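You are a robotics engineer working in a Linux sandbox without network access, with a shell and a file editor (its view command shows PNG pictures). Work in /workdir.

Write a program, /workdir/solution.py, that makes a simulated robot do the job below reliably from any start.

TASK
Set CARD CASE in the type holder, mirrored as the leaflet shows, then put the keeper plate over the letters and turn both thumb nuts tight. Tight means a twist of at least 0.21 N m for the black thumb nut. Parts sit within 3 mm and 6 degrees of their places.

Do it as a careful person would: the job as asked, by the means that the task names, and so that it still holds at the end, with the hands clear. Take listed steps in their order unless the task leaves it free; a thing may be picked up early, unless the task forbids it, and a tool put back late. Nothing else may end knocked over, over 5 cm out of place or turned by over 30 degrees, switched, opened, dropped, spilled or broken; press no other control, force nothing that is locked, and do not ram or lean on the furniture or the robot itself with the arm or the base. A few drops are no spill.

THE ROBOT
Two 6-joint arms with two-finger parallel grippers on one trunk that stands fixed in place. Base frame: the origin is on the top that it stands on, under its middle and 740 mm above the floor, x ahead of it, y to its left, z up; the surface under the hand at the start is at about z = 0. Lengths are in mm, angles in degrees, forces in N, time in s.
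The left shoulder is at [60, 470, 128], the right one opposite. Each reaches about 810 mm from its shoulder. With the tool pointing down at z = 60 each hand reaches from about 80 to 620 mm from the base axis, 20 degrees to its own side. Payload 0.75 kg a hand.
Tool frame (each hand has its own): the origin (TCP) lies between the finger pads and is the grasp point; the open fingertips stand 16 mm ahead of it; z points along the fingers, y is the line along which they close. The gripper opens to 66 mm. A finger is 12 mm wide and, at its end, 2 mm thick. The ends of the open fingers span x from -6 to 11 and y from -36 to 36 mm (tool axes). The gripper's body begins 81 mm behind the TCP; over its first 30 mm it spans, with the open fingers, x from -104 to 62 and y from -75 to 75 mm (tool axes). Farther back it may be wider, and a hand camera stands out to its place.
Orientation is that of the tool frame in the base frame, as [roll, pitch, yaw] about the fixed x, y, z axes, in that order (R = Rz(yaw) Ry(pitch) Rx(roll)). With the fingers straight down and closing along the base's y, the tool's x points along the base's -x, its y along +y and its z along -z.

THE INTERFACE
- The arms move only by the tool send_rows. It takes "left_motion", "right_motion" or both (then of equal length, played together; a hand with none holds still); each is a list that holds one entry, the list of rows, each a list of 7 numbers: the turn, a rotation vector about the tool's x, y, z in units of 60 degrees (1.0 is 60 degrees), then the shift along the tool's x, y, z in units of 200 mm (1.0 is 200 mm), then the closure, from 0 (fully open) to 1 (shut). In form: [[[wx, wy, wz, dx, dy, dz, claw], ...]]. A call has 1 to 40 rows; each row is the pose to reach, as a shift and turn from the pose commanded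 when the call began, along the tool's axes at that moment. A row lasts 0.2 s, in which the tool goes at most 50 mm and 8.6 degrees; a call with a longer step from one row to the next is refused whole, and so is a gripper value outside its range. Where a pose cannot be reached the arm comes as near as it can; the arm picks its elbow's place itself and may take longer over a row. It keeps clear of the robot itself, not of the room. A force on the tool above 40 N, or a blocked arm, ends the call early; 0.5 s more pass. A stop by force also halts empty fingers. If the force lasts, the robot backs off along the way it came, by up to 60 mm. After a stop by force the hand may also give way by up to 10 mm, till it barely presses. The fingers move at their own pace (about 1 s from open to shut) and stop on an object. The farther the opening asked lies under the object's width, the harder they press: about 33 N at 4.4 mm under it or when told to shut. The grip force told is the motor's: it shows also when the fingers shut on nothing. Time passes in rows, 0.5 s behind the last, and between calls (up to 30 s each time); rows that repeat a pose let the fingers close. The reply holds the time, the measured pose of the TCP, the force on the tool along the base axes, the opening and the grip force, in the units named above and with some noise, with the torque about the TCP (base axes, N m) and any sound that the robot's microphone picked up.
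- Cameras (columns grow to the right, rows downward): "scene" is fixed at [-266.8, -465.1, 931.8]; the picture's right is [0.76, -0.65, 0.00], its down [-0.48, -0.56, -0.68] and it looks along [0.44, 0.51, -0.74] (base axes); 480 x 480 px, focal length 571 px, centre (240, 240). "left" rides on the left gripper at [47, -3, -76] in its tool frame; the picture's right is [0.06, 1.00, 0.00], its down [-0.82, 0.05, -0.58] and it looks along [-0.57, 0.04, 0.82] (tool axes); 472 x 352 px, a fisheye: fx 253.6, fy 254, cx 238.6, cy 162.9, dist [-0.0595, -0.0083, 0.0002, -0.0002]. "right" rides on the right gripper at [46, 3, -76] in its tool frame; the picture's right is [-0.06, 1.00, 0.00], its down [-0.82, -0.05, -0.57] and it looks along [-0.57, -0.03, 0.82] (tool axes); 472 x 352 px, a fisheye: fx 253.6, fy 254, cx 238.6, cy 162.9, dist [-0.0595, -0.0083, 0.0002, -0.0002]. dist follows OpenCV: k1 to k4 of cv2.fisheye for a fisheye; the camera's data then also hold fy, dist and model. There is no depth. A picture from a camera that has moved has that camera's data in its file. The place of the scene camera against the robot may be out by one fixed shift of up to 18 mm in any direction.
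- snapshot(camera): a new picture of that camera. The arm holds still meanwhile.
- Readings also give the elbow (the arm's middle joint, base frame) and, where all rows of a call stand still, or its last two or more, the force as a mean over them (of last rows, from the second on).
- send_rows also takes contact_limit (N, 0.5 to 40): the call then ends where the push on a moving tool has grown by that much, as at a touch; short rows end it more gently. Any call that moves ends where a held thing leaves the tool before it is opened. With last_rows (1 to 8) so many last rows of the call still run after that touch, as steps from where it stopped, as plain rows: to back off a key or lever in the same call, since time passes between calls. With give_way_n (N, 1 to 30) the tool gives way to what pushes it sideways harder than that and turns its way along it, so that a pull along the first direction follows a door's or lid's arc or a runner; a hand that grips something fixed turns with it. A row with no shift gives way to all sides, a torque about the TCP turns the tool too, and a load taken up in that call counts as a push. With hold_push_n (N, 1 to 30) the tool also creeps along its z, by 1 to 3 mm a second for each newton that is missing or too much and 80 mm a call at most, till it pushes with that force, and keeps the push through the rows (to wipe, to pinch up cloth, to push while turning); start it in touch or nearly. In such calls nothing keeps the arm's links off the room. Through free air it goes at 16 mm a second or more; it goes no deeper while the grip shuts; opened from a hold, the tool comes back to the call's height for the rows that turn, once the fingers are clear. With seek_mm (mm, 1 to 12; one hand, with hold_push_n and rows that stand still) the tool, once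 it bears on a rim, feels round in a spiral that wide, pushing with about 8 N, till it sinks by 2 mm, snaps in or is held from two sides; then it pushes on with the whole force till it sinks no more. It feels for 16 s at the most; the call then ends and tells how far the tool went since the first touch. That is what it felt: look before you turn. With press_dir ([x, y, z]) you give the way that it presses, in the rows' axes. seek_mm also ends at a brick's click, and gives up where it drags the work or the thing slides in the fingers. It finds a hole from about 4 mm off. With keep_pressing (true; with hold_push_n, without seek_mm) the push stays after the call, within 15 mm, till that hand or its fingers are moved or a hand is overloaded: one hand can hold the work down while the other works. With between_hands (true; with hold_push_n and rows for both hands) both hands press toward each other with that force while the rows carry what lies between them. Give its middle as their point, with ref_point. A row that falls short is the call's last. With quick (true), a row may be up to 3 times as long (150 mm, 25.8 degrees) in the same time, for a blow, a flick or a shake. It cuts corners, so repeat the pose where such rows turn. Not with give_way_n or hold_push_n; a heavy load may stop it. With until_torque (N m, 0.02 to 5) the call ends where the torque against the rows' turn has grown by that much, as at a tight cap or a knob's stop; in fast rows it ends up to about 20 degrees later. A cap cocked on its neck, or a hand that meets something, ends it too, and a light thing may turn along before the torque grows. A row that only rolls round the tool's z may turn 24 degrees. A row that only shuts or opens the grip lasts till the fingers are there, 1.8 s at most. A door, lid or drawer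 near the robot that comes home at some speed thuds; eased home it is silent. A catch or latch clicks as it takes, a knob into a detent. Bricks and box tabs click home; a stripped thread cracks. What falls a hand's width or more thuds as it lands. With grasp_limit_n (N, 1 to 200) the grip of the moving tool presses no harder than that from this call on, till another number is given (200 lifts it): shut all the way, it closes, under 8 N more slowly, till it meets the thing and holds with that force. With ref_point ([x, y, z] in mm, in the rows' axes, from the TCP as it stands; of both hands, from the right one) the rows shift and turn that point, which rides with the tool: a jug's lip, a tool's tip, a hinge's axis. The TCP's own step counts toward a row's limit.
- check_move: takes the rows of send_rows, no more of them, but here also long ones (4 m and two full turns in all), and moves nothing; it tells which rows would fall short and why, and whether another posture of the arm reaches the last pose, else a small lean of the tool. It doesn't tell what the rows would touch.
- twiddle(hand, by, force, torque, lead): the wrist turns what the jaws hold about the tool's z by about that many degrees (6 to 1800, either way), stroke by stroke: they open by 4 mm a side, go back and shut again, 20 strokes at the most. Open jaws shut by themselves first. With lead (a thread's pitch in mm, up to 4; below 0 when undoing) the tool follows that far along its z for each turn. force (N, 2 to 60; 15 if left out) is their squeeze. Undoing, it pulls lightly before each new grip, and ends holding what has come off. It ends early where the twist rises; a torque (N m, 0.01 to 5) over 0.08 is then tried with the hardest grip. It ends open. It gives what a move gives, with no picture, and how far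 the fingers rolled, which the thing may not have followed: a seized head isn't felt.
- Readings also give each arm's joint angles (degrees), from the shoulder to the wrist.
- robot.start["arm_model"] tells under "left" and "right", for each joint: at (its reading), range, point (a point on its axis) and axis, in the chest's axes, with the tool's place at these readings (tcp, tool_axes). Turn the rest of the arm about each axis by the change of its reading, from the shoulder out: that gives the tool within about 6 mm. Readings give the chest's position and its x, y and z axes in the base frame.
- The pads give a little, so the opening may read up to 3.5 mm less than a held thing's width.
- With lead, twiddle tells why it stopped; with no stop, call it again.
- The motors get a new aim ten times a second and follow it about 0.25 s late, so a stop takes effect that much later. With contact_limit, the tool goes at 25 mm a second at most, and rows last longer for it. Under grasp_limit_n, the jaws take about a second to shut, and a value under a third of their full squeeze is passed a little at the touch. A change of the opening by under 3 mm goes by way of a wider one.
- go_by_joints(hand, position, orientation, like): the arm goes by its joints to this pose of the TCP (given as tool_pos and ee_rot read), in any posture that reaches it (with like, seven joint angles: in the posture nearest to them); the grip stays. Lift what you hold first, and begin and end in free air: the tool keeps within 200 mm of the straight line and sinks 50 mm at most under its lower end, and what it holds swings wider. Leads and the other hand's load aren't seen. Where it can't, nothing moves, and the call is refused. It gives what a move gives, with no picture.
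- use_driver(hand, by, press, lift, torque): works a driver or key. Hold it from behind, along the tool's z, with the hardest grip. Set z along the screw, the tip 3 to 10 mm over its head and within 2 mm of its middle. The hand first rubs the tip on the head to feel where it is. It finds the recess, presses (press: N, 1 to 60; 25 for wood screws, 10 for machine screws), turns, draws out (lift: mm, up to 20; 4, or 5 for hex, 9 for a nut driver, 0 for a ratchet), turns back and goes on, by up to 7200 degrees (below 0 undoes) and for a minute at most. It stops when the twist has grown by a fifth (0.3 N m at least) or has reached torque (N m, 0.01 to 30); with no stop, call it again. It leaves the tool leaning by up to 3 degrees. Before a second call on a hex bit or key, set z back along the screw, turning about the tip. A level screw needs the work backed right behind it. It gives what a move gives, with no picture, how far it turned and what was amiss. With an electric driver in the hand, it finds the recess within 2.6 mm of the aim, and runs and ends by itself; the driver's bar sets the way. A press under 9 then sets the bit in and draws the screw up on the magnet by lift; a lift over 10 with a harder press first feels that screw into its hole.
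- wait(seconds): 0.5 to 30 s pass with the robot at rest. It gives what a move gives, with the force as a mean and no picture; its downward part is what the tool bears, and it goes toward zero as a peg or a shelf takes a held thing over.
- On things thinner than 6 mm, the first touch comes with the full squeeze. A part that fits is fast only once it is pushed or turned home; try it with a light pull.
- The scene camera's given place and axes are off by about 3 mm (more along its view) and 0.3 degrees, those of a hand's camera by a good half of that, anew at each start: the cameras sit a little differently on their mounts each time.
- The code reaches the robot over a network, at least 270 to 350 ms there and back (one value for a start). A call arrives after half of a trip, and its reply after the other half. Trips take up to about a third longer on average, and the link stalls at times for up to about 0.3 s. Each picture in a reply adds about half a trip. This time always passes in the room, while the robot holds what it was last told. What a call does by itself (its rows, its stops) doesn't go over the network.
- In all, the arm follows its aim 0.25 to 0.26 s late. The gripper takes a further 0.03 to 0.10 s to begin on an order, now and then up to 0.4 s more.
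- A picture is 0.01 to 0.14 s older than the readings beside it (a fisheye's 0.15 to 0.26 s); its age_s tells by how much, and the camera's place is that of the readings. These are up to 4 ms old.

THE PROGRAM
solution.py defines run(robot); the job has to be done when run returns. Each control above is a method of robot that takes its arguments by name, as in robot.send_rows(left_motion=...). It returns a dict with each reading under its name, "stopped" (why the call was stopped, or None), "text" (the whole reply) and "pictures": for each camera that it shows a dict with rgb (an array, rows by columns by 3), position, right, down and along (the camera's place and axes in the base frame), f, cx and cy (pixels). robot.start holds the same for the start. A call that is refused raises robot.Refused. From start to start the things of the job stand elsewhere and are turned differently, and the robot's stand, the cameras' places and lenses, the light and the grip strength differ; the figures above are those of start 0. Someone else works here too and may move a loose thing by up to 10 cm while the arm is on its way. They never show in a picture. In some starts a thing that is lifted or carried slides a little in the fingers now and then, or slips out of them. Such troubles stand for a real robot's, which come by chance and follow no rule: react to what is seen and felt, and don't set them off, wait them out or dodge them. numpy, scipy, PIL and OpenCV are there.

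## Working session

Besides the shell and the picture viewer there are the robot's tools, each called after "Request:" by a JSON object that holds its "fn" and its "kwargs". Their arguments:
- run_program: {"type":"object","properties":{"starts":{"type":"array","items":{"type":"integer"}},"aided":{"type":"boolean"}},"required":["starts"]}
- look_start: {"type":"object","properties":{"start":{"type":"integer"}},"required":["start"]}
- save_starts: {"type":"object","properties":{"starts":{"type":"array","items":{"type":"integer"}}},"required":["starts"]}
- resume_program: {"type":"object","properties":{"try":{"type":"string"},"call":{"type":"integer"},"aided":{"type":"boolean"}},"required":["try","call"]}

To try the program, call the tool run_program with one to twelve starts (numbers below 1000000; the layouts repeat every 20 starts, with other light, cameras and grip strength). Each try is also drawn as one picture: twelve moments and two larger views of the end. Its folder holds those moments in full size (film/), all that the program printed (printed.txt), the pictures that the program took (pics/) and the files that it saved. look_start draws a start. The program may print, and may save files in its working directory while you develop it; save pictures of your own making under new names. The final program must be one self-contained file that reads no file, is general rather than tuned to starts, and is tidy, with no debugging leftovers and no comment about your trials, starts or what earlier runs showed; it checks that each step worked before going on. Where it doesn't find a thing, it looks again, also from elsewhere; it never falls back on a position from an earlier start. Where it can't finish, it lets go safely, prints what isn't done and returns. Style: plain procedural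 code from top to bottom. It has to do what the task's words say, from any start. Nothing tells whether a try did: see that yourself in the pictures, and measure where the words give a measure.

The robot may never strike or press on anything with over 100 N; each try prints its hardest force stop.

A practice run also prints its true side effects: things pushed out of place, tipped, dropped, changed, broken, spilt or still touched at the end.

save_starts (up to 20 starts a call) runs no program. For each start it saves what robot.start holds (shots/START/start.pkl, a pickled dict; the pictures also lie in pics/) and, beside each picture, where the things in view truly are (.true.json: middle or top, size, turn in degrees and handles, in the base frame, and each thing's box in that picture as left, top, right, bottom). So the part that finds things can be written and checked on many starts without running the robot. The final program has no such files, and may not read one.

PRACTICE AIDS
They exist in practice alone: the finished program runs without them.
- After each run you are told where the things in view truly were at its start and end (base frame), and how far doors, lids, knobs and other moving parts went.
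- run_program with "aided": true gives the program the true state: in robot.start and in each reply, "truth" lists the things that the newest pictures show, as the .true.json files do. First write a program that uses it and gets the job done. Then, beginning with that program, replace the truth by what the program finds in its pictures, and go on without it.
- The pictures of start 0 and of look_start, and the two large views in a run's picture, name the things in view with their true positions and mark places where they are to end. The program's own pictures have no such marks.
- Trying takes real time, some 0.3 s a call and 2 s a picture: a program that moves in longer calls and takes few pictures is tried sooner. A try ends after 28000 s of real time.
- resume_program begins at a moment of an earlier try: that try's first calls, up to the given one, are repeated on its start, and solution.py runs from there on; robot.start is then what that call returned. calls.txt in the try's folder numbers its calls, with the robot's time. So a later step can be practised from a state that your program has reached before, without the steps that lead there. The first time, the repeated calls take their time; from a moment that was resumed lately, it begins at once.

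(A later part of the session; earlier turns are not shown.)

```bash
cd /workdir && cat src/e_things.py
```

```text
# ---------------------------------------------------------------------------------------------
# Finding the things

def peer(world, spot, distance, tilts):
    """Yields pictures of a spot from one side after another, the best placed first."""
    for arm in by_nearness(world, shift(*spot)):
        for swing in (0, 90, -90, 45, -45, 135, -135):
            for tilt in tilts:
                pose = aimed_at(arm, spot, inward(arm, shift(*spot)) + swing, tilt, distance)
                if travel(world, arm, above(pose, max(0.0, 82 - pose[2, 3])), opening=WIDEST):
                    yield look(arm)
                    break


def match_glyph(view, guess, kinds, search, angles):
    """For each kind of letter: score, kind and pose of its best fit near the guess; the best first."""
    plan = plan_view(view, view["rgb"][..., 0], guess @ shift(z=FACE_TOP), search + 10, 0.5)
    fits = []
    for kind in kinds:
        pattern = cv2.GaussianBlur(stencil(GLYPH[kind], (WIDTH[kind] / 2, BODY_HALF), 0.5), (0, 0), 1.0)
        score, pose = match(plan, 0.5, pattern[1:-1, 2:-2], angles, cv2.TM_CCOEFF_NORMED)
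        fits.append((score, kind, guess @ pose))
    return sorted(fits, key=lambda fit: -fit[0])


def turned_away(view, pose, edges):
    """Which edge points belong to sides that the camera doesn't see."""
    return np.sum((edges[:, :3] - (inv(pose) @ camera(view))[:3, 3]) * edges[:, 6:], axis=1) > 0


def fit_letter(view, kind, guess, doubt):
    """Fits a block by its letter and by the rim of the side that faces the camera."""
    quarter = round(heading((inv(guess) @ camera(view))[:3, 3]) / 90)
    half = (WIDTH[kind] / 2, FOOT_HALF)
    out, across, top = half[quarter % 2], half[1 - quarter % 2], (half[0], BODY_HALF)[quarter % 2]
    side = [(out, y, 0, 0, 1, 0, 0, 0, -1) for y in np.linspace(-5.5, 5.5, 10)]
    side += [(top, y, BODY_TOP, 0, 1, 0, -1, 0, 0) for y in np.linspace(-5, 5, 10)]
    side += [(out, way * across, z, 0, 0, 1, 0, way, 0) for way in (1, -1) for z in np.linspace(2, 10, 6)]
    side = apply(turn("z", 90 * quarter), np.reshape(side, (-1, 3))).reshape(-1, 9)
    parts = [(outline(GLYPH[kind], FACE_TOP, 1.3), view["light"], None), (side, -view["bluish"], view["brass"])]
    seen, _, share = fit_edges(view, inv(camera(view)) @ guess, parts, doubt, (4, 3, 2.5, 2, 2))
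    return camera(view) @ seen, share


def read_letter(view, thing):
    """Reads the letter that stands near the thing's last known place. Returns whether there is one."""
    fits = match_glyph(view, level(thing["pose"], 0), GLYPH, 12, range(0, 360, 5))
    score, kind, pose = fits[0]
    say("read", thing["kind"], [(round(s, 2), k) for s, k, _ in fits[:2]], to_six(pose)[[0, 1, 5]])
    if score < 0.84 or score - fits[1][0] < 0.08 or thing["kind"] not in (None, kind):
        return False
    thing.update(make_thing("letter", fit_letter(view, kind, pose, (2, 2, 0.01, 0.01, 0.01, 5))[0], kind))
    return True


PLATE_EDGES = outline([box(*PLATE_HALF), box(8.4, 34, 15), box(8.4, 34, -15), ring(4.4, STUD_Y),
                       ring(4.4, -STUD_Y)], PLATE_THICK, 2.0)


def fit_plate(view, guess, search, doubt):
    layer = 2.0 * view["blue"] - view["clear"]
    plan = plan_view(view, layer, guess @ shift(z=PLATE_THICK), search + 95, 2.0)
    rough = guess @ match(plan, 2.0, 2 * stencil([box(*PLATE_HALF)], (44, 92), 2.0) - 1, range(-12, 13, 2))[1]
    parts = [(PLATE_EDGES, view["bluish"], view["blue"])]
    seen, _, share = max((fit_edges(view, inv(camera(view)) @ pose, parts, doubt, (12, 8, 5, 3, 2, 2))
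                          for pose in (guess, rough)), key=lambda fit: fit[2])
    return camera(view) @ seen, share


def fit_nut(view, guess, search, doubt):
    if search:
        layer = 2.0 * (view["black"] | view["grey"]) - view["clear"]
        plan = plan_view(view, layer, guess @ shift(z=NUT_TOP - 4), search + 20, 1.0)
        guess = guess @ match(plan, 1.0, 2 * stencil([ring(NUT_RADIUS + 1)], (20, 20), 1.0) - 1, [0])[1]
    edges = outline([ring(NUT_RADIUS - 0.15)], NUT_TOP, 1.4)
    edges[~turned_away(view, guess, edges), 2] = NUT_WAIST
    seen, _, share = fit_edges(view, inv(camera(view)) @ guess, [(edges, -view["vivid"], view["clear"])],
                               doubt, (8, 6, 4, 3, 3))
    return camera(view) @ seen, share


def evidence(view, sort):
    """For each pixel: 1 where it speaks for a letter block or for a nut, -1 where against."""
    if sort == "letter":
        return np.float32(view["brass"]) - (view["table"] | view["blue"] | view["grey"])
    return np.float32(view["black"]) - (view["table"] | view["blue"])


def fit_shape(views, thing):
    """Finds from its silhouettes how a letter block or a nut lies, whichever side is up.

    Returns whether there is such a thing.
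    """
    sort, down = thing["sort"], shift(z=-thing["middle"])
    sights = [(view, inv(camera(view)), evidence(view, sort)) for view in views]

    def score(centre, shape):
        total = 0.0
        for view, back, layer in sights:
            mask = silhouette(view, back @ centre @ down, shape["parts"])
            x, y, width, height = cv2.boundingRect(mask)
            total += np.sum(mask[y:y + height, x:x + width] * layer[y:y + height, x:x + width])
        return total

    def climb(centre, shape, sizes):
        best = score(centre, shape)
        for size in sizes:
            for nudge in np.vstack([np.eye(6), -np.eye(6)]) * size * (1, 1, 1, 5, 5, 5):
                trial = score(centre @ from_six(nudge), shape)
                if trial > best:
                    best, centre = trial, centre @ from_six(nudge)
        return best, centre, shape

    grid = np.mgrid[-20:21:2, -20:21:2, 6:51:2].reshape(3, 1, -1).T + np.r_[thing["pose"][:2, 3], 0]
    votes = sum(sample(cv2.GaussianBlur(layer, (0, 0), 9), project(view, apply(back, grid)))
                for view, back, layer in sights)
    middle = shift(*grid[votes.argmax(), 0])
    fits = [climb(middle @ turn("z", yaw) @ turn(axis, tilt), thing, (2, 1.5))
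            for axis, tilt in (("x", 0), ("x", 180), ("x", 90), ("y", 90), ("y", 45), ("x", 135))
            for yaw in range(0, 360, 30)]
    fits = [climb(centre, make_thing(sort, None, width=width), (2, 1.5, 1, 1, 0.6, 0.6, 0.3, 0.3))
            for _, centre, _ in sorted(fits, key=lambda fit: -fit[0])[:8] for width in (13.4, 15.4, 17.2)]
    best, centre, shape = max(fits, key=lambda fit: fit[0])
    masks = [silhouette(view, back @ centre @ down, shape["parts"]) for view, back, _ in sights]
    spill = [np.mean(layer[abs(ndimage.distance_transform_edt(mask == 0) - 5) < 2.5] > 0)
             for mask, (_, _, layer) in zip(masks, sights)]
    thing.update(shape, pose=centre @ down)
    say("shape", sort, centre[:3, 3], "lean", lean(centre), centre[:3, 2], shape["width"], best / np.sum(masks), np.array(spill), [(round(f[0] / best, 3), round(lean(f[1]))) for f in sorted(fits, key=lambda fit: -fit[0]) if f[1][:3, 2] @ centre[:3, 2] < 0.8][:1])
    if lean(centre) < 15 and thing["pose"][2, 3] < 3:
        thing["pose"] = level(centre, 0)
    return best > 0.35 * np.sum(masks) and np.median(spill) < 0.3


def locate(view, thing):
    """Brings the pose of a thing at rest up to date. Returns whether it is still about there."""
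    if thing["sort"] == "plate":
        pose, share = max((fit_plate(view, above(thing["pose"], z), 25, (4, 4, 6, 4, 4, 3))
                           for z in (0, -14, 14)), key=lambda fit: fit[1])
    elif not on_its_foot(thing):
        mask = silhouette(view, inv(camera(view)) @ thing["pose"], thing["parts"])
        return np.sum(mask * evidence(view, thing["sort"])) > 0.2 * np.sum(mask * view["clear"])
    elif thing["sort"] == "letter":
        return read_letter(view, thing)
    else:
        pose, share = fit_nut(view, thing["pose"], 15, (3, 3, 0.01, 0.01, 0.01, 0.01))
    say("locate", thing["sort"], share, to_six(inv(thing["pose"]) @ pose))
    if share > 0.35:
        thing["pose"] = level(pose, pose[2, 3]) if lean(pose) < 2.5 else pose
    return share > 0.35


def on_its_foot(thing):
    """Whether the thing stands upright on the table itself."""
    return lean(thing["pose"]) < 1 and abs(thing["pose"][2, 3]) < 1


def in_hand(view, thing, held):
    """The pose in the tool's axes of the thing between the fingers, or None if it isn't seen there."""
    hand = camera(view) @ inv(view["arm"]["mount"])
    slides = np.where(abs(held[1, :3]) > 0.7, 0.0, 1.0)
    if thing["sort"] == "letter":
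        score, _, guess = match_glyph(view, hand @ held, thing["kind"], 8, [0])[0]
        pose, share = fit_letter(view, thing["kind"], guess, np.r_[0.5 + 2 * slides, 6 - 5.8 * slides])
        good = score > 0.5 and share > 0.45
    elif thing["sort"] == "plate":
        pose, share = fit_plate(view, hand @ held, 15, np.r_[1 + 3 * slides, 5 - 4 * slides])
        good = share > 0.2
    else:
        guess = shift(*(hand @ held)[:3, 3]) @ turn("z", heading(hand[:, 1]))
        pose, share = fit_nut(view, guess, 0, (0.3, 2.3, 2.3, 0.01, 0.01, 0.01))
        good = share > 0.2
    say("in hand", thing["sort"], share, (inv(hand) @ pose - held)[:3, 3], lean(pose), (inv(hand) @ pose)[:3, 3], view["width"])
    return inv(hand) @ pose if good else None


def examine(world, thing):
    """Finds out from close by what the thing is and how it lies. Returns whether it is there."""
    spot, others = apply(thing["pose"], (0, 0, thing["middle"])), standing(world, thing)
    if thing["sort"] == "plate":
        there = any(locate(view, thing) for view in islice(peer(world, spot, 220, (20, 0, -20)), 3))
    else:
        there = (thing["sort"] == "letter" and gap(others, np.r_[spot[:2], 15]) > 4 and any(
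            read_letter(view, thing) for view in islice(peer(world, spot, 165, (20, 0, -20)), 2)))
        if not there:
            views = [without(view, others) for view in islice(peer(world, spot, 175, (-10, 5, 20, -25)), 3)]
            there = len(views) > 1 and fit_shape(views, thing)
    thing["sure"] = there
    return there


def likeness(views, sort, z):
    """For each place on the table: how much it looks like a letter block or a nut at that height."""
    layer = mosaic(views, "brass", z) if sort == "letter" else mosaic(views, "black", z)
    if sort == "nut" and z < HOLDER_TOP:
        layer += mosaic(views, "grey", z)
    rim = stencil([ring(28), ring(21)], (32, 32), TABLE_STEP)
    return cv2.GaussianBlur(layer, (0, 0), 5.5 / TABLE_STEP) - cv2.filter2D(layer, -1, rim / rim.sum())


def unknown_things(world, views):
    """Rough places of what looks like a letter block or a nut and isn't accounted for."""
    found, known = [], standing(world)
    views = [without(view, known) for view in views]
    flat = [thing for thing in known if thing["sort"] in ("holder", "plate")]
    for sort, z in (("letter", 12), ("nut", 9), ("letter", 30), ("nut", 34)):
        scores = likeness(views, sort, z)
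        peaks = np.argwhere((scores == ndimage.maximum_filter(scores, 11)) & (scores > 0.45))
        for row, column in sorted(peaks.tolist(), key=lambda at: -scores[at[0], at[1]]):
            pose = TABLE @ shift(column * TABLE_STEP - TABLE_HALF, row * TABLE_STEP - TABLE_HALF)
            (x, y), (behind, aside, _) = pose[:2, 3], apply(inv(world["leaflet"]), pose[:3, 3])
            if (-30 < x < 640 and abs(y) < 570 and np.hypot(x, y) > 55
                    and (behind < 0 or abs(aside) > LEAFLET_HALF_WIDTH + 15)
                    and (gap(flat, (x, y, 15)) < 8) == (z > HOLDER_TOP)
                    and all(norm(arm["shoulder"][:2] - (x, y)) > 108 for arm in world["arms"])
                    and all(apart(pose, other["pose"]) > 16 for other in found)):
                found.append(make_thing(sort, pose))
                found[-1]["pose"] = above(pose, z - found[-1]["middle"])
    return found


def still_there(views, thing):
    """Whether the pictures of the table show the thing where it was last seen."""
    shares = []
    for view in views:
        mask = silhouette(view, inv(camera(view)) @ thing["pose"], thing["parts"]) & view["clear"]
        if mask.sum() > 80:
            shares.append(view["table"][mask > 0].mean())
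    return bool(shares) and np.median(shares) < 0.25


def take_stock(world, views):
    """Brings the list of loose things up to date; what is new or has moved is examined."""
    world["loose"] = [thing for thing in world["loose"] if thing["sure"] and still_there(views, thing)]
    if not any(thing["sort"] == "plate" for thing in standing(world)):
        plan, pattern = mosaic(views, "blue", REST_TOP), stencil([box(*PLATE_HALF)], (44, 92), TABLE_STEP)
        pose = TABLE @ match(plan, TABLE_STEP, 2 * pattern - 1, range(-90, 90, 4))[1]
        plate = make_thing("plate", above(pose, REST_TOP))
        if examine(world, plate):
            world["loose"].append(plate)
            if len(world["fixed"]) == 1:
                world["fixed"].append(make_thing("rest", level(plate["pose"], 0)))
    for thing in sorted(unknown_things(world, views), key=lambda thing: thing["pose"][1, 3]):
        if examine(world, thing) and gap(world["loose"], apply(thing["pose"], (0, 0, thing["middle"]))) > 0:
            world["loose"].append(thing)
    say([(t["kind"] or t["sort"], *t["pose"][:3, 3].round().astype(int).tolist(), round(lean(t["pose"]))) for t in world["loose"]])
```

```bash
cd /workdir && cat src/f_handle.py
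```

```text
# ---------------------------------------------------------------------------------------------
# Handling

HOVER = 58.0


def grip_at(z, yaw, tilt, width, back=0.0):
    """A grip: the tool's pose in the thing's axes, with the fingertips at height z, and the width held."""
    pose = turn("z", yaw) @ shift(back, 0, z) @ downward(0, tilt) @ shift(*-FINGERTIP)
    return {"pose": pose, "width": width}


def setting_grips(thing, arm):
    """Across the body, the camera on the arm's side of the row, no finger over the neighbour."""
    back = max(0.0, 7.5 - thing["width"] / 2)
    return [grip_at(16.0, 90 + 90 * arm["side"], tilt, 2 * BODY_HALF, back) for tilt in (-10, -4)]


def nut_grips(thing, arm, tilts=(0,)):
    facing = inward(arm, thing["pose"]) - heading(thing["pose"][:, 0])
    return [grip_at(NUT_WAIST, facing + swing, tilt, 2 * NUT_RADIUS, 0.0 if tilt else FINGERTIP[0])
            for tilt in tilts for swing in (0, 45, -45, 90, -90, 135, -135)]


def plate_grips(backs):
    return [grip_at(2.5, yaw, tilt, 2 * PLATE_HALF[0], back)
            for back in backs for tilt in (-10, -20, 0, 10, -30, 20) for yaw in (90, -90)]


def fallen_grips(thing, tilts):
    """Grips about the middle of a letter block or a nut that lies anyhow."""
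    pose, grips = thing["pose"], []
    if thing["sort"] == "letter":
        height, across = (21.0, BODY_HALF) if lean(pose) < 40 else (10.0, FOOT_HALF)
        axes = [(pose[:3, 1], 2 * across), (pose[:3, 0], thing["width"])]
    else:
        height, swings = 10.0, (90,) if 20 < lean(pose) < 160 else (90, 0, 45, 135)
        axes = [(turn("z", heading(pose[:, 2]) + swing)[:3, 0], 2 * NUT_RADIUS) for swing in swings]
    for tilt in tilts:
        for closing, width in ((way * axis, width) for axis, width in axes for way in (1, -1)):
            if abs(closing[2]) < 0.72:
                hand = shift(*apply(pose, (0, 0, height))) @ turn("z", heading(closing) + 90)
                hand = hand @ turn("x", -np.degrees(np.arcsin(closing[2]))) @ downward(0, tilt)
                hand = hand @ shift(*(0, 0, 3.5) - FINGERTIP)
                hand = above(hand, max(0.0, lowest(thing, pose) + 1.8 - apply(hand, FINGER[:4])[:, 2].min()))
                grips.append({"pose": inv(pose) @ hand, "width": width})
    return grips


def carrying_grips(thing, arm):
    if thing["sort"] == "plate":
        return plate_grips((0, 30, -30, 50, -50))
    if not on_its_foot(thing):
        return fallen_grips(thing, (0, -15, 15, -30))
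    if thing["sort"] == "nut":
        return nut_grips(thing, arm, (0, -15, 12, -28))
    spans = (2 * BODY_HALF, thing["width"])
    return [grip_at(16.0 + abs(tilt) / 20, 90 * k, tilt, spans[k % 2])
            for tilt in (0, -12, 12, -25, 22, -38) for k in (0, 2, 1, 3)]


def lowest(thing, pose):
    return apply(pose, np.vstack(thing["parts"]))[:, 2].min()


def grounded(thing, pose):
    """The pose, shifted so that the thing touches the table under the origin."""
    pose = shift(*-apply(pose, (0, 0, thing["middle"]))) @ pose
    return above(pose, -lowest(thing, pose))


def opening_for(world, thing, grip):
    """How wide the fingers can open round the thing without meeting another; None if there's no room."""
    for opening in (min(WIDEST, grip["width"] + 12), grip["width"] + 6):
        finger = FINGER + (0, opening / 2, 0)
        points = apply(thing["pose"] @ grip["pose"], np.vstack([finger, finger * (1, -1, 1)]))
        if gap(standing(world, thing), points).min() > 1.5:
            return opening
    return None


def check_load(arm, view=None):
    """Measures how the thing lies in the fingers now, and returns that."""
    load = arm["load"]
    held = in_hand(view or look(arm), load["thing"], load["held"]) if load["upright"] else load["held"]
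    if held is None or arm["width"] < 8:
        raise Setback(f"the {load['thing']['sort']} is not in the fingers as it should be")
    load["held"] = held
    return held


def pick(world, arm, thing, grips):
    """Lifts the thing with the first grip that the arm can take. Returns whether there was one."""
    for grip in grips:
        goal, opening = thing["pose"] @ grip["pose"], opening_for(world, thing, grip)
        if opening and travel(world, arm, above(goal, HOVER), [goal], opening):
            thing["sure"] = locate(look(arm), thing)
            if not thing["sure"]:
                raise Setback(f"the {thing['sort']} is not where it was")
            goal = thing["pose"] @ grip["pose"]
            if allowed(arm, around(goal, 3)):
                break
    else:
        return False
    thing["sure"], upright = False, thing["sort"] == "plate" or on_its_foot(thing)
    glide(arm, above(goal, 35), above(goal, 18))
    settle(arm, above(goal, 18), 2.0)
    glide(arm, goal, pace=6)
    settle(arm, goal)
    set_fingers(arm, 0.0, grasp_limit_n=200)
    held = inv(grip["pose"])
    held[[0, 2], 3] = (inv(tool(arm)) @ thing["pose"])[[0, 2], 3]
    say("pick", arm["name"], thing["kind"] or thing["sort"], "width", arm["width"], grip["width"], "tilt", 180 - lean(goal), grip["pose"][:3, 3])
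    if abs(arm["width"] + 1.1 - grip["width"]) > (2.0 if upright else 6.0):
        raise Setback(f"the fingers missed the {thing['sort']}")
    arm["load"] = {"thing": thing, "held": held, "upright": upright}
    glide(arm, above(goal, HOVER + 5))
    return True


def let_go(arm, by=12.0):
    """Opens the fingers and draws the hand up."""
    set_fingers(arm, arm["width"] + by)
    arm["load"] = None
    glide(arm, above(tool(arm), 18), pace=5)
    glide(arm, above(tool(arm), HOVER - 18))


def free_place(world, thing, rest, holds):
    """A bare place for the thing, turned as rest but for its yaw, where each (arm, grip) has room."""
    rest = grounded(thing, rest)
    if not all(off_table(rest @ hold) for _, hold in holds):
        return None
    spots = np.array([(x, y, 10.0) for x in range(110, 460, 15) for y in range(-360, 361, 15)])
    gaps = gap(standing(world, thing), spots) - (95 if thing["sort"] == "plate" else 30)
    reaches = np.array([norm(spots[:, :2] - arm["shoulder"][:2], axis=1) for arm, _ in holds])
    costs = reaches.max(axis=0) / 10 - np.minimum(gaps, 20) + norm(spots - thing["pose"][:3, 3], axis=1) / 20
    fit = (gaps > 0) & (norm(spots, axis=1) > 160) & np.all((reaches > 250) & (reaches < 620), axis=0)
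    for x, y, _ in spots[fit][np.argsort(costs[fit])][:150]:
        places = [shift(x, y) @ turn("z", yaw) @ rest for yaw in range(0, 360, 30)]
        for place in sorted(places, key=lambda place: abs(joints(holds[-1][0], place @ holds[-1][1])[5])):
            if all(room(world, arm, above(place @ hold, height)) > 25
                   for arm, hold in holds for height in (HOVER + 20, 0)):
                return place
    return None


def put_down(world, arm, place):
    thing, upright = arm["load"]["thing"], arm["load"]["upright"]
    goal = place @ inv(arm["load"]["held"])
    if not travel(world, arm, above(goal, HOVER), [above(goal, 5)]):
        raise Setback("there is no way to the free place")
    goal = place @ inv(check_load(arm))
    glide(arm, above(goal, 6))
    glide(arm, above(goal, -1.5), pace=3, free=False)
    thing["pose"] = level(tool(arm) @ arm["load"]["held"] @ shift(z=thing["middle"]), 0)
    let_go(arm)
    thing["sure"] = upright
    if not upright and not examine(world, thing):
        raise Setback(f"the {thing['sort']} is not where it was put")


def move_aside(world, thing, rest, next_hold):
    """Carries the thing to a free place where it can then be taken by the given (arm, grip)."""
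    for arm in by_nearness(world, thing["pose"]):
        for grip in carrying_grips(thing, arm):
            if can_take(world, arm, thing, grip):
                place = free_place(world, thing, rest, [(arm, grip["pose"]), next_hold])
                if place is not None and pick(world, arm, thing, [grip]):
                    say("relay", arm["name"], to_six(place)[[0, 1, 5]])
                    return put_down(world, arm, place)
    thing["sure"] = False
    raise Setback(f"the {thing['sort']} is out of reach")


def can_take(world, arm, thing, grip):
    goal = thing["pose"] @ grip["pose"]
    return all(room(world, arm, above(goal, z)) > 10 for z in (0, HOVER)) and opening_for(world, thing, grip)


def fetch(world, thing, arm, grips_for):
    """Gets the thing into the hand, by way of a free place if the hand can't take it where it is."""
    for _ in range(3):
        if pick(world, arm, thing, grips_for(thing, arm)):
            return
        move_aside(world, thing, np.eye(4), (arm, grips_for(thing, arm)[0]["pose"]))
    raise Setback(f"the {thing['sort']} is out of reach")


def raisings(thing):
    """Yields grips on a fallen thing, each with the more upright pose to which the hand can turn it."""
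    pose = thing["pose"]
    for most in (84, 76, 70):
        swing = min(lean(pose), most)
        for grip in fallen_grips(thing, sorted(range(-52, 37, 4), key=lambda t: abs(abs(t + 8) - swing / 2))):
            closing = (pose @ grip["pose"])[:3, 1]
            for axis in (closing, -closing) if lean(pose) > 160 else (np.cross(pose[:3, 2], (0, 1e-9, 1)),):
                raised = grounded(thing, from_six(np.r_[0, 0, 0, swing * axis / norm(axis)]) @ pose)
                hand = raised @ grip["pose"]
                if off_table(pose @ grip["pose"]) and off_table(above(hand, -4)) and abs(hand[2, 1]) < 0.35:
                    yield grip, above(raised, max(0.0, 1.5 - apply(hand, FINGER[:4])[:, 2].min()))


def stand_up(world, thing):
    """Brings a letter block or a nut that has fallen back onto its foot, a quarter turn at a time."""
    for _ in range(6):
        ways = list(raisings(thing))
        if not ways:
            break
        for arm, (grip, raised) in product(by_nearness(world, thing["pose"]), ways):
            if can_take(world, arm, thing, grip):
                place = free_place(world, thing, raised, [(arm, grip["pose"])])
                if place is not None and pick(world, arm, thing, [grip]):
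                    say("raise", arm["name"], place[:3, 3], lean(place))
                    put_down(world, arm, place)
                    break
        else:
            move_aside(world, thing, thing["pose"], (by_nearness(world, thing["pose"])[0], ways[0][0]["pose"]))
        if on_its_foot(thing):
            return
    thing["sure"] = False
    raise Setback(f"a {thing['sort']} lies on its side")


def work_in(arm, goal, rim, push, wiggle=0.0):
    """Lowers the held thing past a rim that it meets so many mm above the goal.

    It is set down a little aside each time until it sinks; push is the height aimed at.
    """
    drift, highest = np.zeros(2), rim
    for aside in [(0, 0)] * 2 + ring(1.5)[::6] + [(0, 0)] + ring(3.0)[::4] + [(0, 0)]:
        spot = shift(*aside) @ goal
        glide(arm, above(spot, highest + 3), pace=6, free=False)
        settle(arm, above(spot, highest + 3), 0.8)
        glide(arm, shift(*-drift, push) @ spot, pace=2, free=False)
        drift = np.clip(drift + 0.4 * (tool(arm)[:2, 3] - spot[:2, 3]), -1.5, 1.5)
        for radius in (wiggle, 1.6 * wiggle, 0):
            height = tool(arm)[2, 3] - goal[2, 3]
            say("work in", np.array(aside), tool(arm)[:3, 3] - goal[:3, 3])
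            if height < highest - 2.4:
                return
            if not radius:
                break
            follow(arm, [shift(x, y, push) @ spot for x, y in ring(radius)[::2]], free=False)
        highest = np.clip(height, highest, rim + 1.5)
        glide(arm, above(tool(arm), 4), free=False)
    raise Setback(f"the {arm['load']['thing']['sort']} does not go down")
```

```bash
cd /workdir && cat src/g_job.py src/h_run.py src/dbg.py src/full.py src/t5.py dev.py
```

```text
# ---------------------------------------------------------------------------------------------
# The letters

def plan_seats(world):
    """The places of all parts in the order of setting; each row is filled from its far end."""
    holder, side = world["holder"], by_nearness(world, world["holder"])[0]["side"]
    seats = []
    for word, x, half in zip(WORDS, SLOT_X, SLOT_HALF_LENGTH):
        filled = 0.2 - half
        for rank, kind in enumerate(word[::side]):
            pose = holder @ shift(x, side * (filled + WIDTH[kind] / 2), SLOT_FLOOR) @ turn("z", -90)
            seats.append({**make_thing("letter", pose, kind), "last": rank == len(word) - 1})
            filled += WIDTH[kind]
    seats.append(make_thing("plate", above(holder, HOLDER_TOP)))
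    for y in (STUD_Y, -STUD_Y):
        pose = shift(*apply(holder, (0, y, HOLDER_TOP + PLATE_THICK)))
        seats.append({**make_thing("nut", pose), "turned": 0.0, "tight": False})
    return seats


def part_for(world, arm, seat):
    """The loose thing for this seat that lies nearest to the arm."""
    things = [thing for thing in world["loose"] if (thing["sort"], thing["kind"]) == (seat["sort"], seat["kind"])]
    if not things:
        raise Setback(f"no {name_of(seat)} is to be seen")
    return min(things, key=lambda thing: norm(arm["shoulder"] - thing["pose"][:3, 3]))


def name_of(thing):
    return f"letter {thing['kind']}" if thing["kind"] else thing["sort"]


def mark_set(world, seat):
    seat["sure"], world["loose"] = True, [thing for thing in world["loose"] if thing["sure"]]


def as_seen(world, view, seat):
    """The seat's pose, going by where this picture shows the holder."""
    if not fit_holder(view, world["holder"], 0):
        return seat["pose"]
    top = camera(view) @ view["holder"][0] @ shift(z=HOLDER_TOP)
    pose = level(top, top[2, 3] - HOLDER_TOP) @ inv(world["holder"]) @ seat["pose"]
    say("holder", view["share"], pose[:3, 3] - seat["pose"][:3, 3]) if norm(pose[:3, 3] - seat["pose"][:3, 3]) > 1 else 0
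    return pose


def letter_offset(view, kind, pose):
    """How far along the slot the letter stands from the pose; None if it doesn't stand in the slot."""
    score, _, found = match_glyph(view, pose, kind, 10, [0])[0]
    along, across = (inv(pose) @ found)[:2, 3]
    say("seated?", kind, score, along, across)
    return along if score > 0.72 and abs(across) < 1.8 else None


def check_rows(world):
    """Looks from two sides which letters stand in their places."""
    views = list(islice(peer(world, apply(world["holder"], (0, 0, 30)), 170, (15, 0, -15)), 2))
    for seat in world["seats"]:
        if seat["sort"] == "letter" and views:
            seat["sure"] = all(letter_offset(view, seat["kind"], seat["pose"]) is not None for view in views)


def set_letter(world, seat):
    """Lowers the block, leaning a little, onto the slot's rim, slides it across till it drops in,
    and closes it up to its neighbour."""
    arm, rim = by_nearness(world, world["holder"])[0], HOLDER_TOP - SLOT_FLOOR
    fetch(world, part_for(world, arm, seat), arm, setting_grips)
    pose, held = seat["pose"], arm["load"]["held"]

    def at(across, back, up, tilt=3.5):
        return pose @ shift(-arm["side"] * back, across, up) @ turn("x", -tilt) @ inv(held)

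    def height():
        say("  at", to_six(inv(pose) @ tool(arm) @ held)[[1, 0, 2, 3, 4, 5]] * (1, -arm["side"], 1, -1, 1, 1), np.array(arm["reply"][arm["name"] + "_wrist_force"]))
        return (inv(pose) @ tool(arm) @ held)[2, 3]

    if not travel(world, arm, at(-2, 5, 55)):
        raise Setback("there is no way to the holder")
    for attempt in range(4):
        glide(arm, at(-2, 5, 34))
        view = look(arm)
        pose, held = as_seen(world, view, seat), check_load(arm, view)
        settle(arm, at(-2, 5, 34), 2.0)
        glide(arm, at(-2, 5, rim + 3), pace=6)
        settle(arm, at(-2, 5, rim + 3), 1.2)
        back = -2 - attempt % 3 if seat["last"] else 5
        glide(arm, at(-2, back, rim + 2), at(-2, back, rim - 3), pace=2, free=False)
        for across in (3, 6, 9):
            if height() < rim - 4.5:
                break
            follow(arm, line(arm, at(across - 5, back, rim - 3), at(across, back, rim - 6), 1.2), free=False)
        glide(arm, at(0.5, back, 1, 1), pace=2, free=False)
        if height() < 6:
            break
        glide(arm, above(tool(arm), 25))
    else:
        raise Setback("the letter does not go into the slot")
    for left in (2, 1, 0):
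        glide(arm, at(0, back, 2.5, 0), at(0, -3, 2.5, 0), at(0, -2, -0.5, 0), pace=2, free=False)
        height()  # dbg
        let_go(arm, 8)
        view = look(arm)
        along = letter_offset(view, seat["kind"], as_seen(world, view, seat))
        if along is None:
            raise Setback("the letter does not stand in its place")
        if abs(along) < 2.3 or not left:
            break
        back = abs(along)
        glide(arm, at(0, back, 18, 0))
        settle(arm, at(0, back, 18, 0))
        glide(arm, at(0, back, 0, 0), pace=4)
        set_fingers(arm, 0.0)
    mark_set(world, seat)


# ---------------------------------------------------------------------------------------------
# The keeper plate

def lay_plate(world, seat):
    def ends(arm, hold):
        both = [seat["pose"] @ turn("z", yaw) for yaw in (0, 180)]
        both = [end for end in both if min(room(world, arm, above(end @ hold, z)) for z in (0, 70)) > 15]
        return sorted(both, key=lambda end: abs(joints(arm, end @ hold)[5]))

    def laying_grips(_, arm):
        return [grip for grip in plate_grips((0, 20, -20)) if ends(arm, grip["pose"])]

    plate = part_for(world, world["arms"][0], seat)
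    arms = [arm for arm in by_nearness(world, plate["pose"]) if laying_grips(plate, arm)]
    if not arms:
        raise Setback("there is no way to the holder")
    arm, studs = arms[0], STUD_TOP - HOLDER_TOP
    fetch(world, plate, arm, laying_grips)
    hold = inv(arm["load"]["held"])
    for end, aside in product(ends(arm, hold), (45, -45) if seat["pose"][0, 3] < 200 else (-45, 45)):
        if travel(world, arm, shift(aside, 0, 55) @ end @ hold, [end @ hold]):
            break
    else:
        raise Setback("there is no way to the holder")
    end = as_seen(world, look(arm), seat) @ inv(seat["pose"]) @ end
    glide(arm, above(end @ hold, 50), above(end @ hold, studs + 18))
    goal = end @ inv(check_load(arm))
    work_in(arm, goal, studs - 0.5, studs - 6, 3.0)
    for push, radius in ((8, 0), (6, 2), (-1, 0), (-1, 3), (-1, 4.5), (-1, 0)):
        if tool(arm)[2, 3] - goal[2, 3] > push + 3.5:
            glide(arm, above(goal, push), pace=2, free=False)
            follow(arm, [shift(x, y, push) @ goal for x, y in ring(radius)[::2 if radius else 32]], free=False)
            say("plate down", tool(arm)[:3, 3] - goal[:3, 3])
    if tool(arm)[2, 3] - goal[2, 3] > 5:
        raise Setback("the plate does not go down")
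    let_go(arm)
    if not plate_lies_flat(look(arm), seat):
        raise Setback("the plate does not lie flat on the holder")
    mark_set(world, seat)


def plate_lies_flat(view, seat):
    pose, share = fit_plate(view, seat["pose"], 0, (2, 2, 4, 3, 3, 2))
    say("plate laid", share, to_six(inv(seat["pose"]) @ pose))
    return share > 0.3 and norm(pose[:3, 3] - seat["pose"][:3, 3]) < 3.5 and lean(pose) < 2.5


# ---------------------------------------------------------------------------------------------
# The thumb nuts

def twist(arm):
    """The torque with which the last joint turns."""
    return abs(forward(arm, arm["read"])[:3, 2] @ arm["reply"][arm["name"] + "_torque"])


def roll(arm, to, pace=20.0, **options):
    """Turns the last joint alone to a reading. Returns whether it got there."""
    goal = np.r_[arm["aim"][:5], to]
    return send(arm, np.linspace(arm["aim"], goal, 2 + int(abs(to - arm["aim"][5]) / pace))[1:], **options)


def over_nut(arm, seat):
    """The tool's pose, rolled as it is now, with the fingertips beside the nut on its stud."""
    height = NUT_WAIST + 0.5 + FINGERTIP[2] + max(0.0, 7.5 - seat["turned"] * PITCH / 360)
    q = joints(arm, above(seat["pose"], height) @ downward(0))
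    return forward(arm, np.r_[q[:5], arm["read"][5] + arm["offsets"][5]])


def roll_range(world, arm, seat):
    """The widest range of the last joint in which the hand can turn over the stud."""
    q, limits = joints(arm, over_nut(arm, seat)), []
    for way in (-1, 1):
        poses = [forward(arm, np.r_[q[:5], way * angle + arm["offsets"][5]]) for angle in range(0, 161, 10)]
        count = ([room(world, arm, pose) > 18 for pose in poses] + [False]).index(False)
        while count > 3 and not allowed(arm, poses[:count]):
            count -= 1
        limits.append(way * 10.0 * max(count - 2, 3))
    return limits


def release_nut(arm, seat, angle):
    """Opens the fingers, keeping them round the nut, and rolls back to the angle."""
    set_fingers(arm, 2 * NUT_RADIUS + 10)
    settle(arm, over_nut(arm, seat), 2.0)
    roll(arm, angle)


def take_hold(arm, seat, angle, squeeze):
    release_nut(arm, seat, angle)
    settle(arm, over_nut(arm, seat))
    set_fingers(arm, 2 * NUT_RADIUS - 10, grasp_limit_n=squeeze)
    say("hold", tool(arm)[:3, 3] - over_nut(arm, seat)[:3, 3], arm["width"], arm["reply"][arm["name"] + "_grasp_force"])
    if abs(arm["width"] + 1 - 2 * NUT_RADIUS) > 2.5:
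        raise Setback("the nut is not on the stud")


def stroke(arm, seat, low, high):
    """Turns the nut on by one stroke of the wrist. Returns whether it ran freely."""
    take_hold(arm, seat, low, 18)
    free = roll(arm, high, until_torque=0.14)
    seat["turned"] += arm["read"][5] - low
    say("stroke", low, high, seat["turned"], free, twist(arm), apart(tool(arm), seat["pose"]))
    return free and twist(arm) < 0.2 and apart(tool(arm), seat["pose"]) < 4


def start_nut(world, seat):
    """Sets a nut on the stud and turns it until a light pull shows that the thread has taken."""
    arm, tip = by_nearness(world, seat["pose"])[0], STUD_TOP - seat["pose"][2, 3]
    fetch(world, part_for(world, arm, seat), arm, nut_grips)
    upright = seat["pose"] @ downward(inward(arm, seat["pose"]))
    if not travel(world, arm, above(upright @ shift(*-check_load(arm)[:3, 3]), 40)):
        raise Setback("there is no way to the holder")
    glide(arm, above(tool(arm), -20))
    work_in(arm, upright @ shift(*-check_load(arm)[:3, 3]), tip, tip - 7)
    load, arm["load"], seat["turned"] = arm["load"], None, 0.0
    low, high = roll_range(world, arm, seat)
    for _ in range(1 + int(500 / (high - low))):
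        stroke(arm, seat, low, high)
    start = tool(arm)
    follow(arm, line(arm, start, above(start, 8), 2), free=False)
    say("pull", tool(arm)[2, 3] - start[2, 3], arm["width"])
    if tool(arm)[2, 3] - start[2, 3] > 4.5:
        arm["load"] = load
        raise Setback("the nut does not take the thread")
    mark_set(world, seat)


def tighten_nut(world, seat):
    """Runs the nut down, then turns it on in small steps with a firm grip until the twist is enough."""
    arm = by_nearness(world, seat["pose"])[0]
    if apart(tool(arm), seat["pose"]) > 10:
        hover = above(seat["pose"], 80) @ downward(inward(arm, seat["pose"]))
        if not travel(world, arm, hover, opening=2 * NUT_RADIUS + 10):
            raise Setback("there is no way to the holder")
        settle(arm, above(over_nut(arm, seat), 20))
        glide(arm, over_nut(arm, seat), pace=4)
    (low, high), margin = roll_range(world, arm, seat), 0.12
    for _ in range(12 + int(2500 / (high - low))):
        if stroke(arm, seat, low, high):
            continue
        take_hold(arm, seat, -20.0, 200)
        twists = [0.0]
        while len(twists) < (14 if max(twists) > 0.18 else 4) and not seat["tight"]:
            roll(arm, arm["aim"][5] + 3)
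            twists.append(twist(arm))
            seat["tight"] = twists[-1] > TIGHT + WRIST_FRICTION + margin
        say("  twists", np.array(twists))
        if seat["tight"]:
            break
        margin = 0.03 + 0.75 * (margin - 0.03)
    release_nut(arm, seat, 0.0)
    glide(arm, above(tool(arm), HOVER))
    pose, share = fit_nut(look(arm), seat["pose"], 0, (0.4, 0.4, 5, 0.01, 0.01, 0.01))
    say("nut", share, pose[:3, 3] - seat["pose"][:3, 3])
    if not seat["tight"] or (share > 0.4 and pose[2, 3] - seat["pose"][2, 3] > 4.5):
        seat["tight"] = False
        raise Setback("the nut does not get tight on the plate")


# ---------------------------------------------------------------------------------------------
# The job

def empty_hands(world):
    """Sets down whatever is held and takes both hands out of the way."""
    for arm in world["arms"]:
        if arm["load"]:
            set_fingers(arm, 0.0)
        if arm["width"] < 8:
            arm["load"] = None
        elif not arm["load"] and arm["opening"] < arm["width"] - 3:
            set_fingers(arm, arm["width"] + 9)
        if tool(arm)[2, 3] < 100:
            glide(arm, above(tool(arm), 110 - tool(arm)[2, 3]), free=False)
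        if arm["load"]:
            thing, held = arm["load"]["thing"], arm["load"]["held"]
            rest, arm["load"]["upright"] = np.eye(4) if arm["load"]["upright"] else tool(arm) @ held, False
            place = free_place(world, thing, rest, [(arm, inv(held))])
            put_down(world, arm, thing["pose"] if place is None else place)
    for arm in world["arms"]:
        if not arm["parked"]:
            park(world, arm)


def look_again(world):
    """Finds out anew what is in its place and where the rest lies."""
    views = [view for arm in world["arms"] for view in survey(arm)]
    plate = next(seat for seat in world["seats"] if seat["sort"] == "plate")
    if not plate["sure"]:
        over = peer(world, plate["pose"][:3, 3], 200, (15, 0, -15))
        plate["sure"] = any(plate_lies_flat(view, plate) for view in islice(over, 1))
    if not plate["sure"]:
        check_rows(world)
    take_stock(world, views)


def do_job(world):
    """Takes the steps that are still to be done."""
    for thing in world["loose"]:
        if thing["sort"] != "plate" and not on_its_foot(thing):
            stand_up(world, thing)
    *letters, plate, first_nut, second_nut = world["seats"]
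    for seat in letters:
        if not seat["sure"]:
            set_letter(world, seat)
    if not plate["sure"]:
        check_rows(world)
        if not all(seat["sure"] for seat in letters):
            raise Setback("a letter has left its place")
        lay_plate(world, plate)
    for seat in (first_nut, second_nut):
        if not seat["sure"]:
            start_nut(world, seat)
        if not seat["tight"]:
            tighten_nut(world, seat)


def run(robot):
    world = {"arms": [make_arm(robot, "left", 1), make_arm(robot, "right", -1)],
             "fixed": [], "loose": [], "seats": []}
    W["world"] = world  # dbg
    reasons = []
    while len(reasons) < 20 and reasons[-5:] != reasons[-1:] * 5 or not reasons:
        try:
            if world["seats"]:
                empty_hands(world)
                look_again(world)
            else:
                views = get_ready(world)
                world["seats"] = plan_seats(world)
                take_stock(world, views)
            do_job(world)
            break
        except (Setback, robot.Refused) as setback:
            say("SETBACK", setback)
            reasons.append(str(setback))
    else:
        missing = [name_of(seat) for seat in world["seats"] if not seat.get("tight", seat["sure"])]
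        print(f"Not done: {', '.join(missing) or 'anything'}. Reason: {reasons[-1]}.")
    for _ in range(3):
        try:
            return empty_hands(world)
        except (Setback, robot.Refused) as setback:
            reasons.append(str(setback))
    print(f"The hands are not clear. Reason: {reasons[-1]}.")




# ---- development only ----
import pickle, time, traceback
np.set_printoptions(suppress=True, linewidth=200, precision=2)
LOG, TXT, W = [], [], {}
def say(*a):
    TXT.append(f"[{W.get('n',0)} p{len(LOG)} {W.get('clock',0):.0f}s] " + ' '.join(str(np.round(x,2)) if isinstance(x,(float,np.ndarray)) else str(x) for x in a))
class Spy:
    def __init__(s, r): s.r = r; s.start = r.start; s.Refused = r.Refused
    def __getattr__(s, k):
        def call(**kw):
            o = getattr(s.r, k)(**kw)
            W['n'] = W.get('n', 0) + 1; W['clock'] = o.get('clock', W.get('clock', 0))
            if 'truth' in o and k == 'snapshot': W['truth'] = o['truth']
            odd = [q for q in o if 'out of reach' in q or 'short' in q]
            if o.get('stopped') or odd: say(k, 'STOP', o.get('stopped'), [(q, str(o[q])[:160]) for q in odd])
            return o
        return call
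_look = look
def look(arm):
    v = _look(arm)
    v['n'] = len(LOG)
    LOG.append(dict({k: v[k] for k in ('rgb','position','right','down','along','f','fy','cx','cy','dist','width','read')},
                    arm={k: np.copy(arm[k]) if isinstance(arm[k], np.ndarray) else arm[k] for k in ('name','side','shoulder','offsets','mount','told_mount','finger_mount')},
                    truth=W.get('truth'), by=[f.name for f in traceback.extract_stack()[-5:-1]], holder_pose=W['world'].get('holder')))
    return v
def dump():
    w = W['world']
    for l in LOG: l['rgb'] = cv2.imencode('.png', l['rgb'])[1]
    arms = [{k: v for k, v in a.items() if k not in ('robot', 'reply')} for a in w.get('arms', [])]
    pickle.dump(dict(log=LOG, arms=arms, world={k: w[k] for k in w if k in ('holder','leaflet','numbers','loose','fixed','seats')}, extra=W.get('extra')), open('log.pkl', 'wb'))
    open('say.txt', 'w').write('\n'.join(TXT) + '\n')
_examine = examine
def examine(world, thing):
    ok = _examine(world, thing)
    if W.get('truth') and not thing['kind']:
        c = apply(thing['pose'], (0, 0, thing['middle']))
        t = min(W['truth'], key=lambda t: norm(np.array(t['centre']) - c))
        say('   examined', ok, 'TRUE', t['name'], t['centre'], t['yaw'], t['tilt'])
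    return ok
_run = run
def run(robot):
    try:
        _run(Spy(robot))
    except Exception:
        say(traceback.format_exc()); print(TXT[-1][-150:])
    dump()
_do_job = do_job
def do_job(world):
    dice = np.random.default_rng(int(abs(world['holder'][0, 3]) * 1000) + W.get('n', 0))
    for thing in world["loose"]:
        if thing["sort"] != "plate" and not on_its_foot(thing):
            stand_up(world, thing)
    W['round'] = W.get('round', 0) + 1
    if W['round'] > 2: return
    letters = [t for t in world['loose'] if t['sort'] == 'letter']
    for thing in [letters[k] for k in dice.choice(len(letters), 3, replace=False)] + [t for t in world['loose'] if t['sort'] == 'nut']:
        arm = by_nearness(world, thing['pose'])[0]
        if pick(world, arm, thing, carrying_grips(thing, arm)):
            for tilt in dice.permutation([-85, -70, -50, 55, 70]) if dice.random() < 0.75 else [0]:
                if travel(world, arm, above(tool(arm), 10 + 20 * (tilt > 0)) @ turn('y', tilt)): break
            say('DROP', name_of(thing), tilt)
            follow(arm, line(arm, tool(arm), shift(*dice.normal(0, 8, 2), 10) @ tool(arm), 5), 50); arm['load'] = None
            glide(arm, above(tool(arm), 50))
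    raise Setback('round %d' % W['round'])
from core import *
import core,pickle,glob,sys,json
from mont import mont
np.set_printoptions(suppress=True,linewidth=200,precision=2)
def load(d,final=True):
    o=pickle.load(open(f'/workdir/runs/{d}/log.pkl','rb'));arms={a['name']:a for a in o['arms']}
    for n,v in enumerate(o['log']):
        v['rgb']=cv2.imdecode(v['rgb'],1);v['n']=n
        if final:v['arm']=arms[v['arm']['name']]
    o["world"]["arms"]=o["arms"];return o
def bgr(v,g=1): return (255*(v['rgb'][...,::-1]/255.)**g).astype(np.uint8)
def paint(v):
    classify(v);im=np.zeros(v['rgb'].shape,np.uint8);im[v['clear']]=60
    for k,c in dict(table=(0,110,0),grey=(220,220,220),brass=(0,200,255),blue=(255,0,0),black=(255,0,255)).items(): im[v[k]]=c
    return im
def overlay(v,seen,E,sc=3,marks=None,pad=12,g=1):
    uv=project(v,apply(seen,E[:,:3]));im=cv2.resize(bgr(v,g),None,fx=sc,fy=sc,interpolation=cv2.INTER_CUBIC)
    for k,u in enumerate(uv): cv2.circle(im,tuple(np.round((u+.5)*sc-.5).astype(int).tolist()),1,(0,0,255) if marks is None or marks[k] else (255,0,0),-1)
    a=np.maximum((uv.min(0)-pad)*sc,0).astype(int);b=((uv.max(0)+pad)*sc).astype(int)
    return im[a[1]:b[1],a[0]:b[0]]
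def finger_pts(w):
    P=np.vstack([np.linspace(a,b,n) for a,b,n in (((-1.29,-0.07,16.3),(-19.39,4.96,-34),20),((-1.29,-0.07,16.3),(8.59,-0.07,16.3),5),((8.59,1.84,16.3),(16.54,19.59,-24),20))])+(0,w/2,0)
    return np.vstack([P,P*(1,-1,1)])
def dots(v,sets,sc=3,box=(150,20,330,200),g=.7):
    im=cv2.resize(bgr(v,g),None,fx=sc,fy=sc,interpolation=cv2.INTER_CUBIC)
    for X,c in zip(sets,((0,0,255),(255,0,0),(0,255,0),(255,0,255))):
        for u in project(v,X): cv2.circle(im,tuple(np.round((u+.5)*sc-.5).astype(int).tolist()),1,c,-1)
    return im[box[1]*sc:box[3]*sc,box[0]*sc:box[2]*sc]
core.say=lambda *a:print(*[np.round(x,2) if isinstance(x,float) else x for x in a])
```

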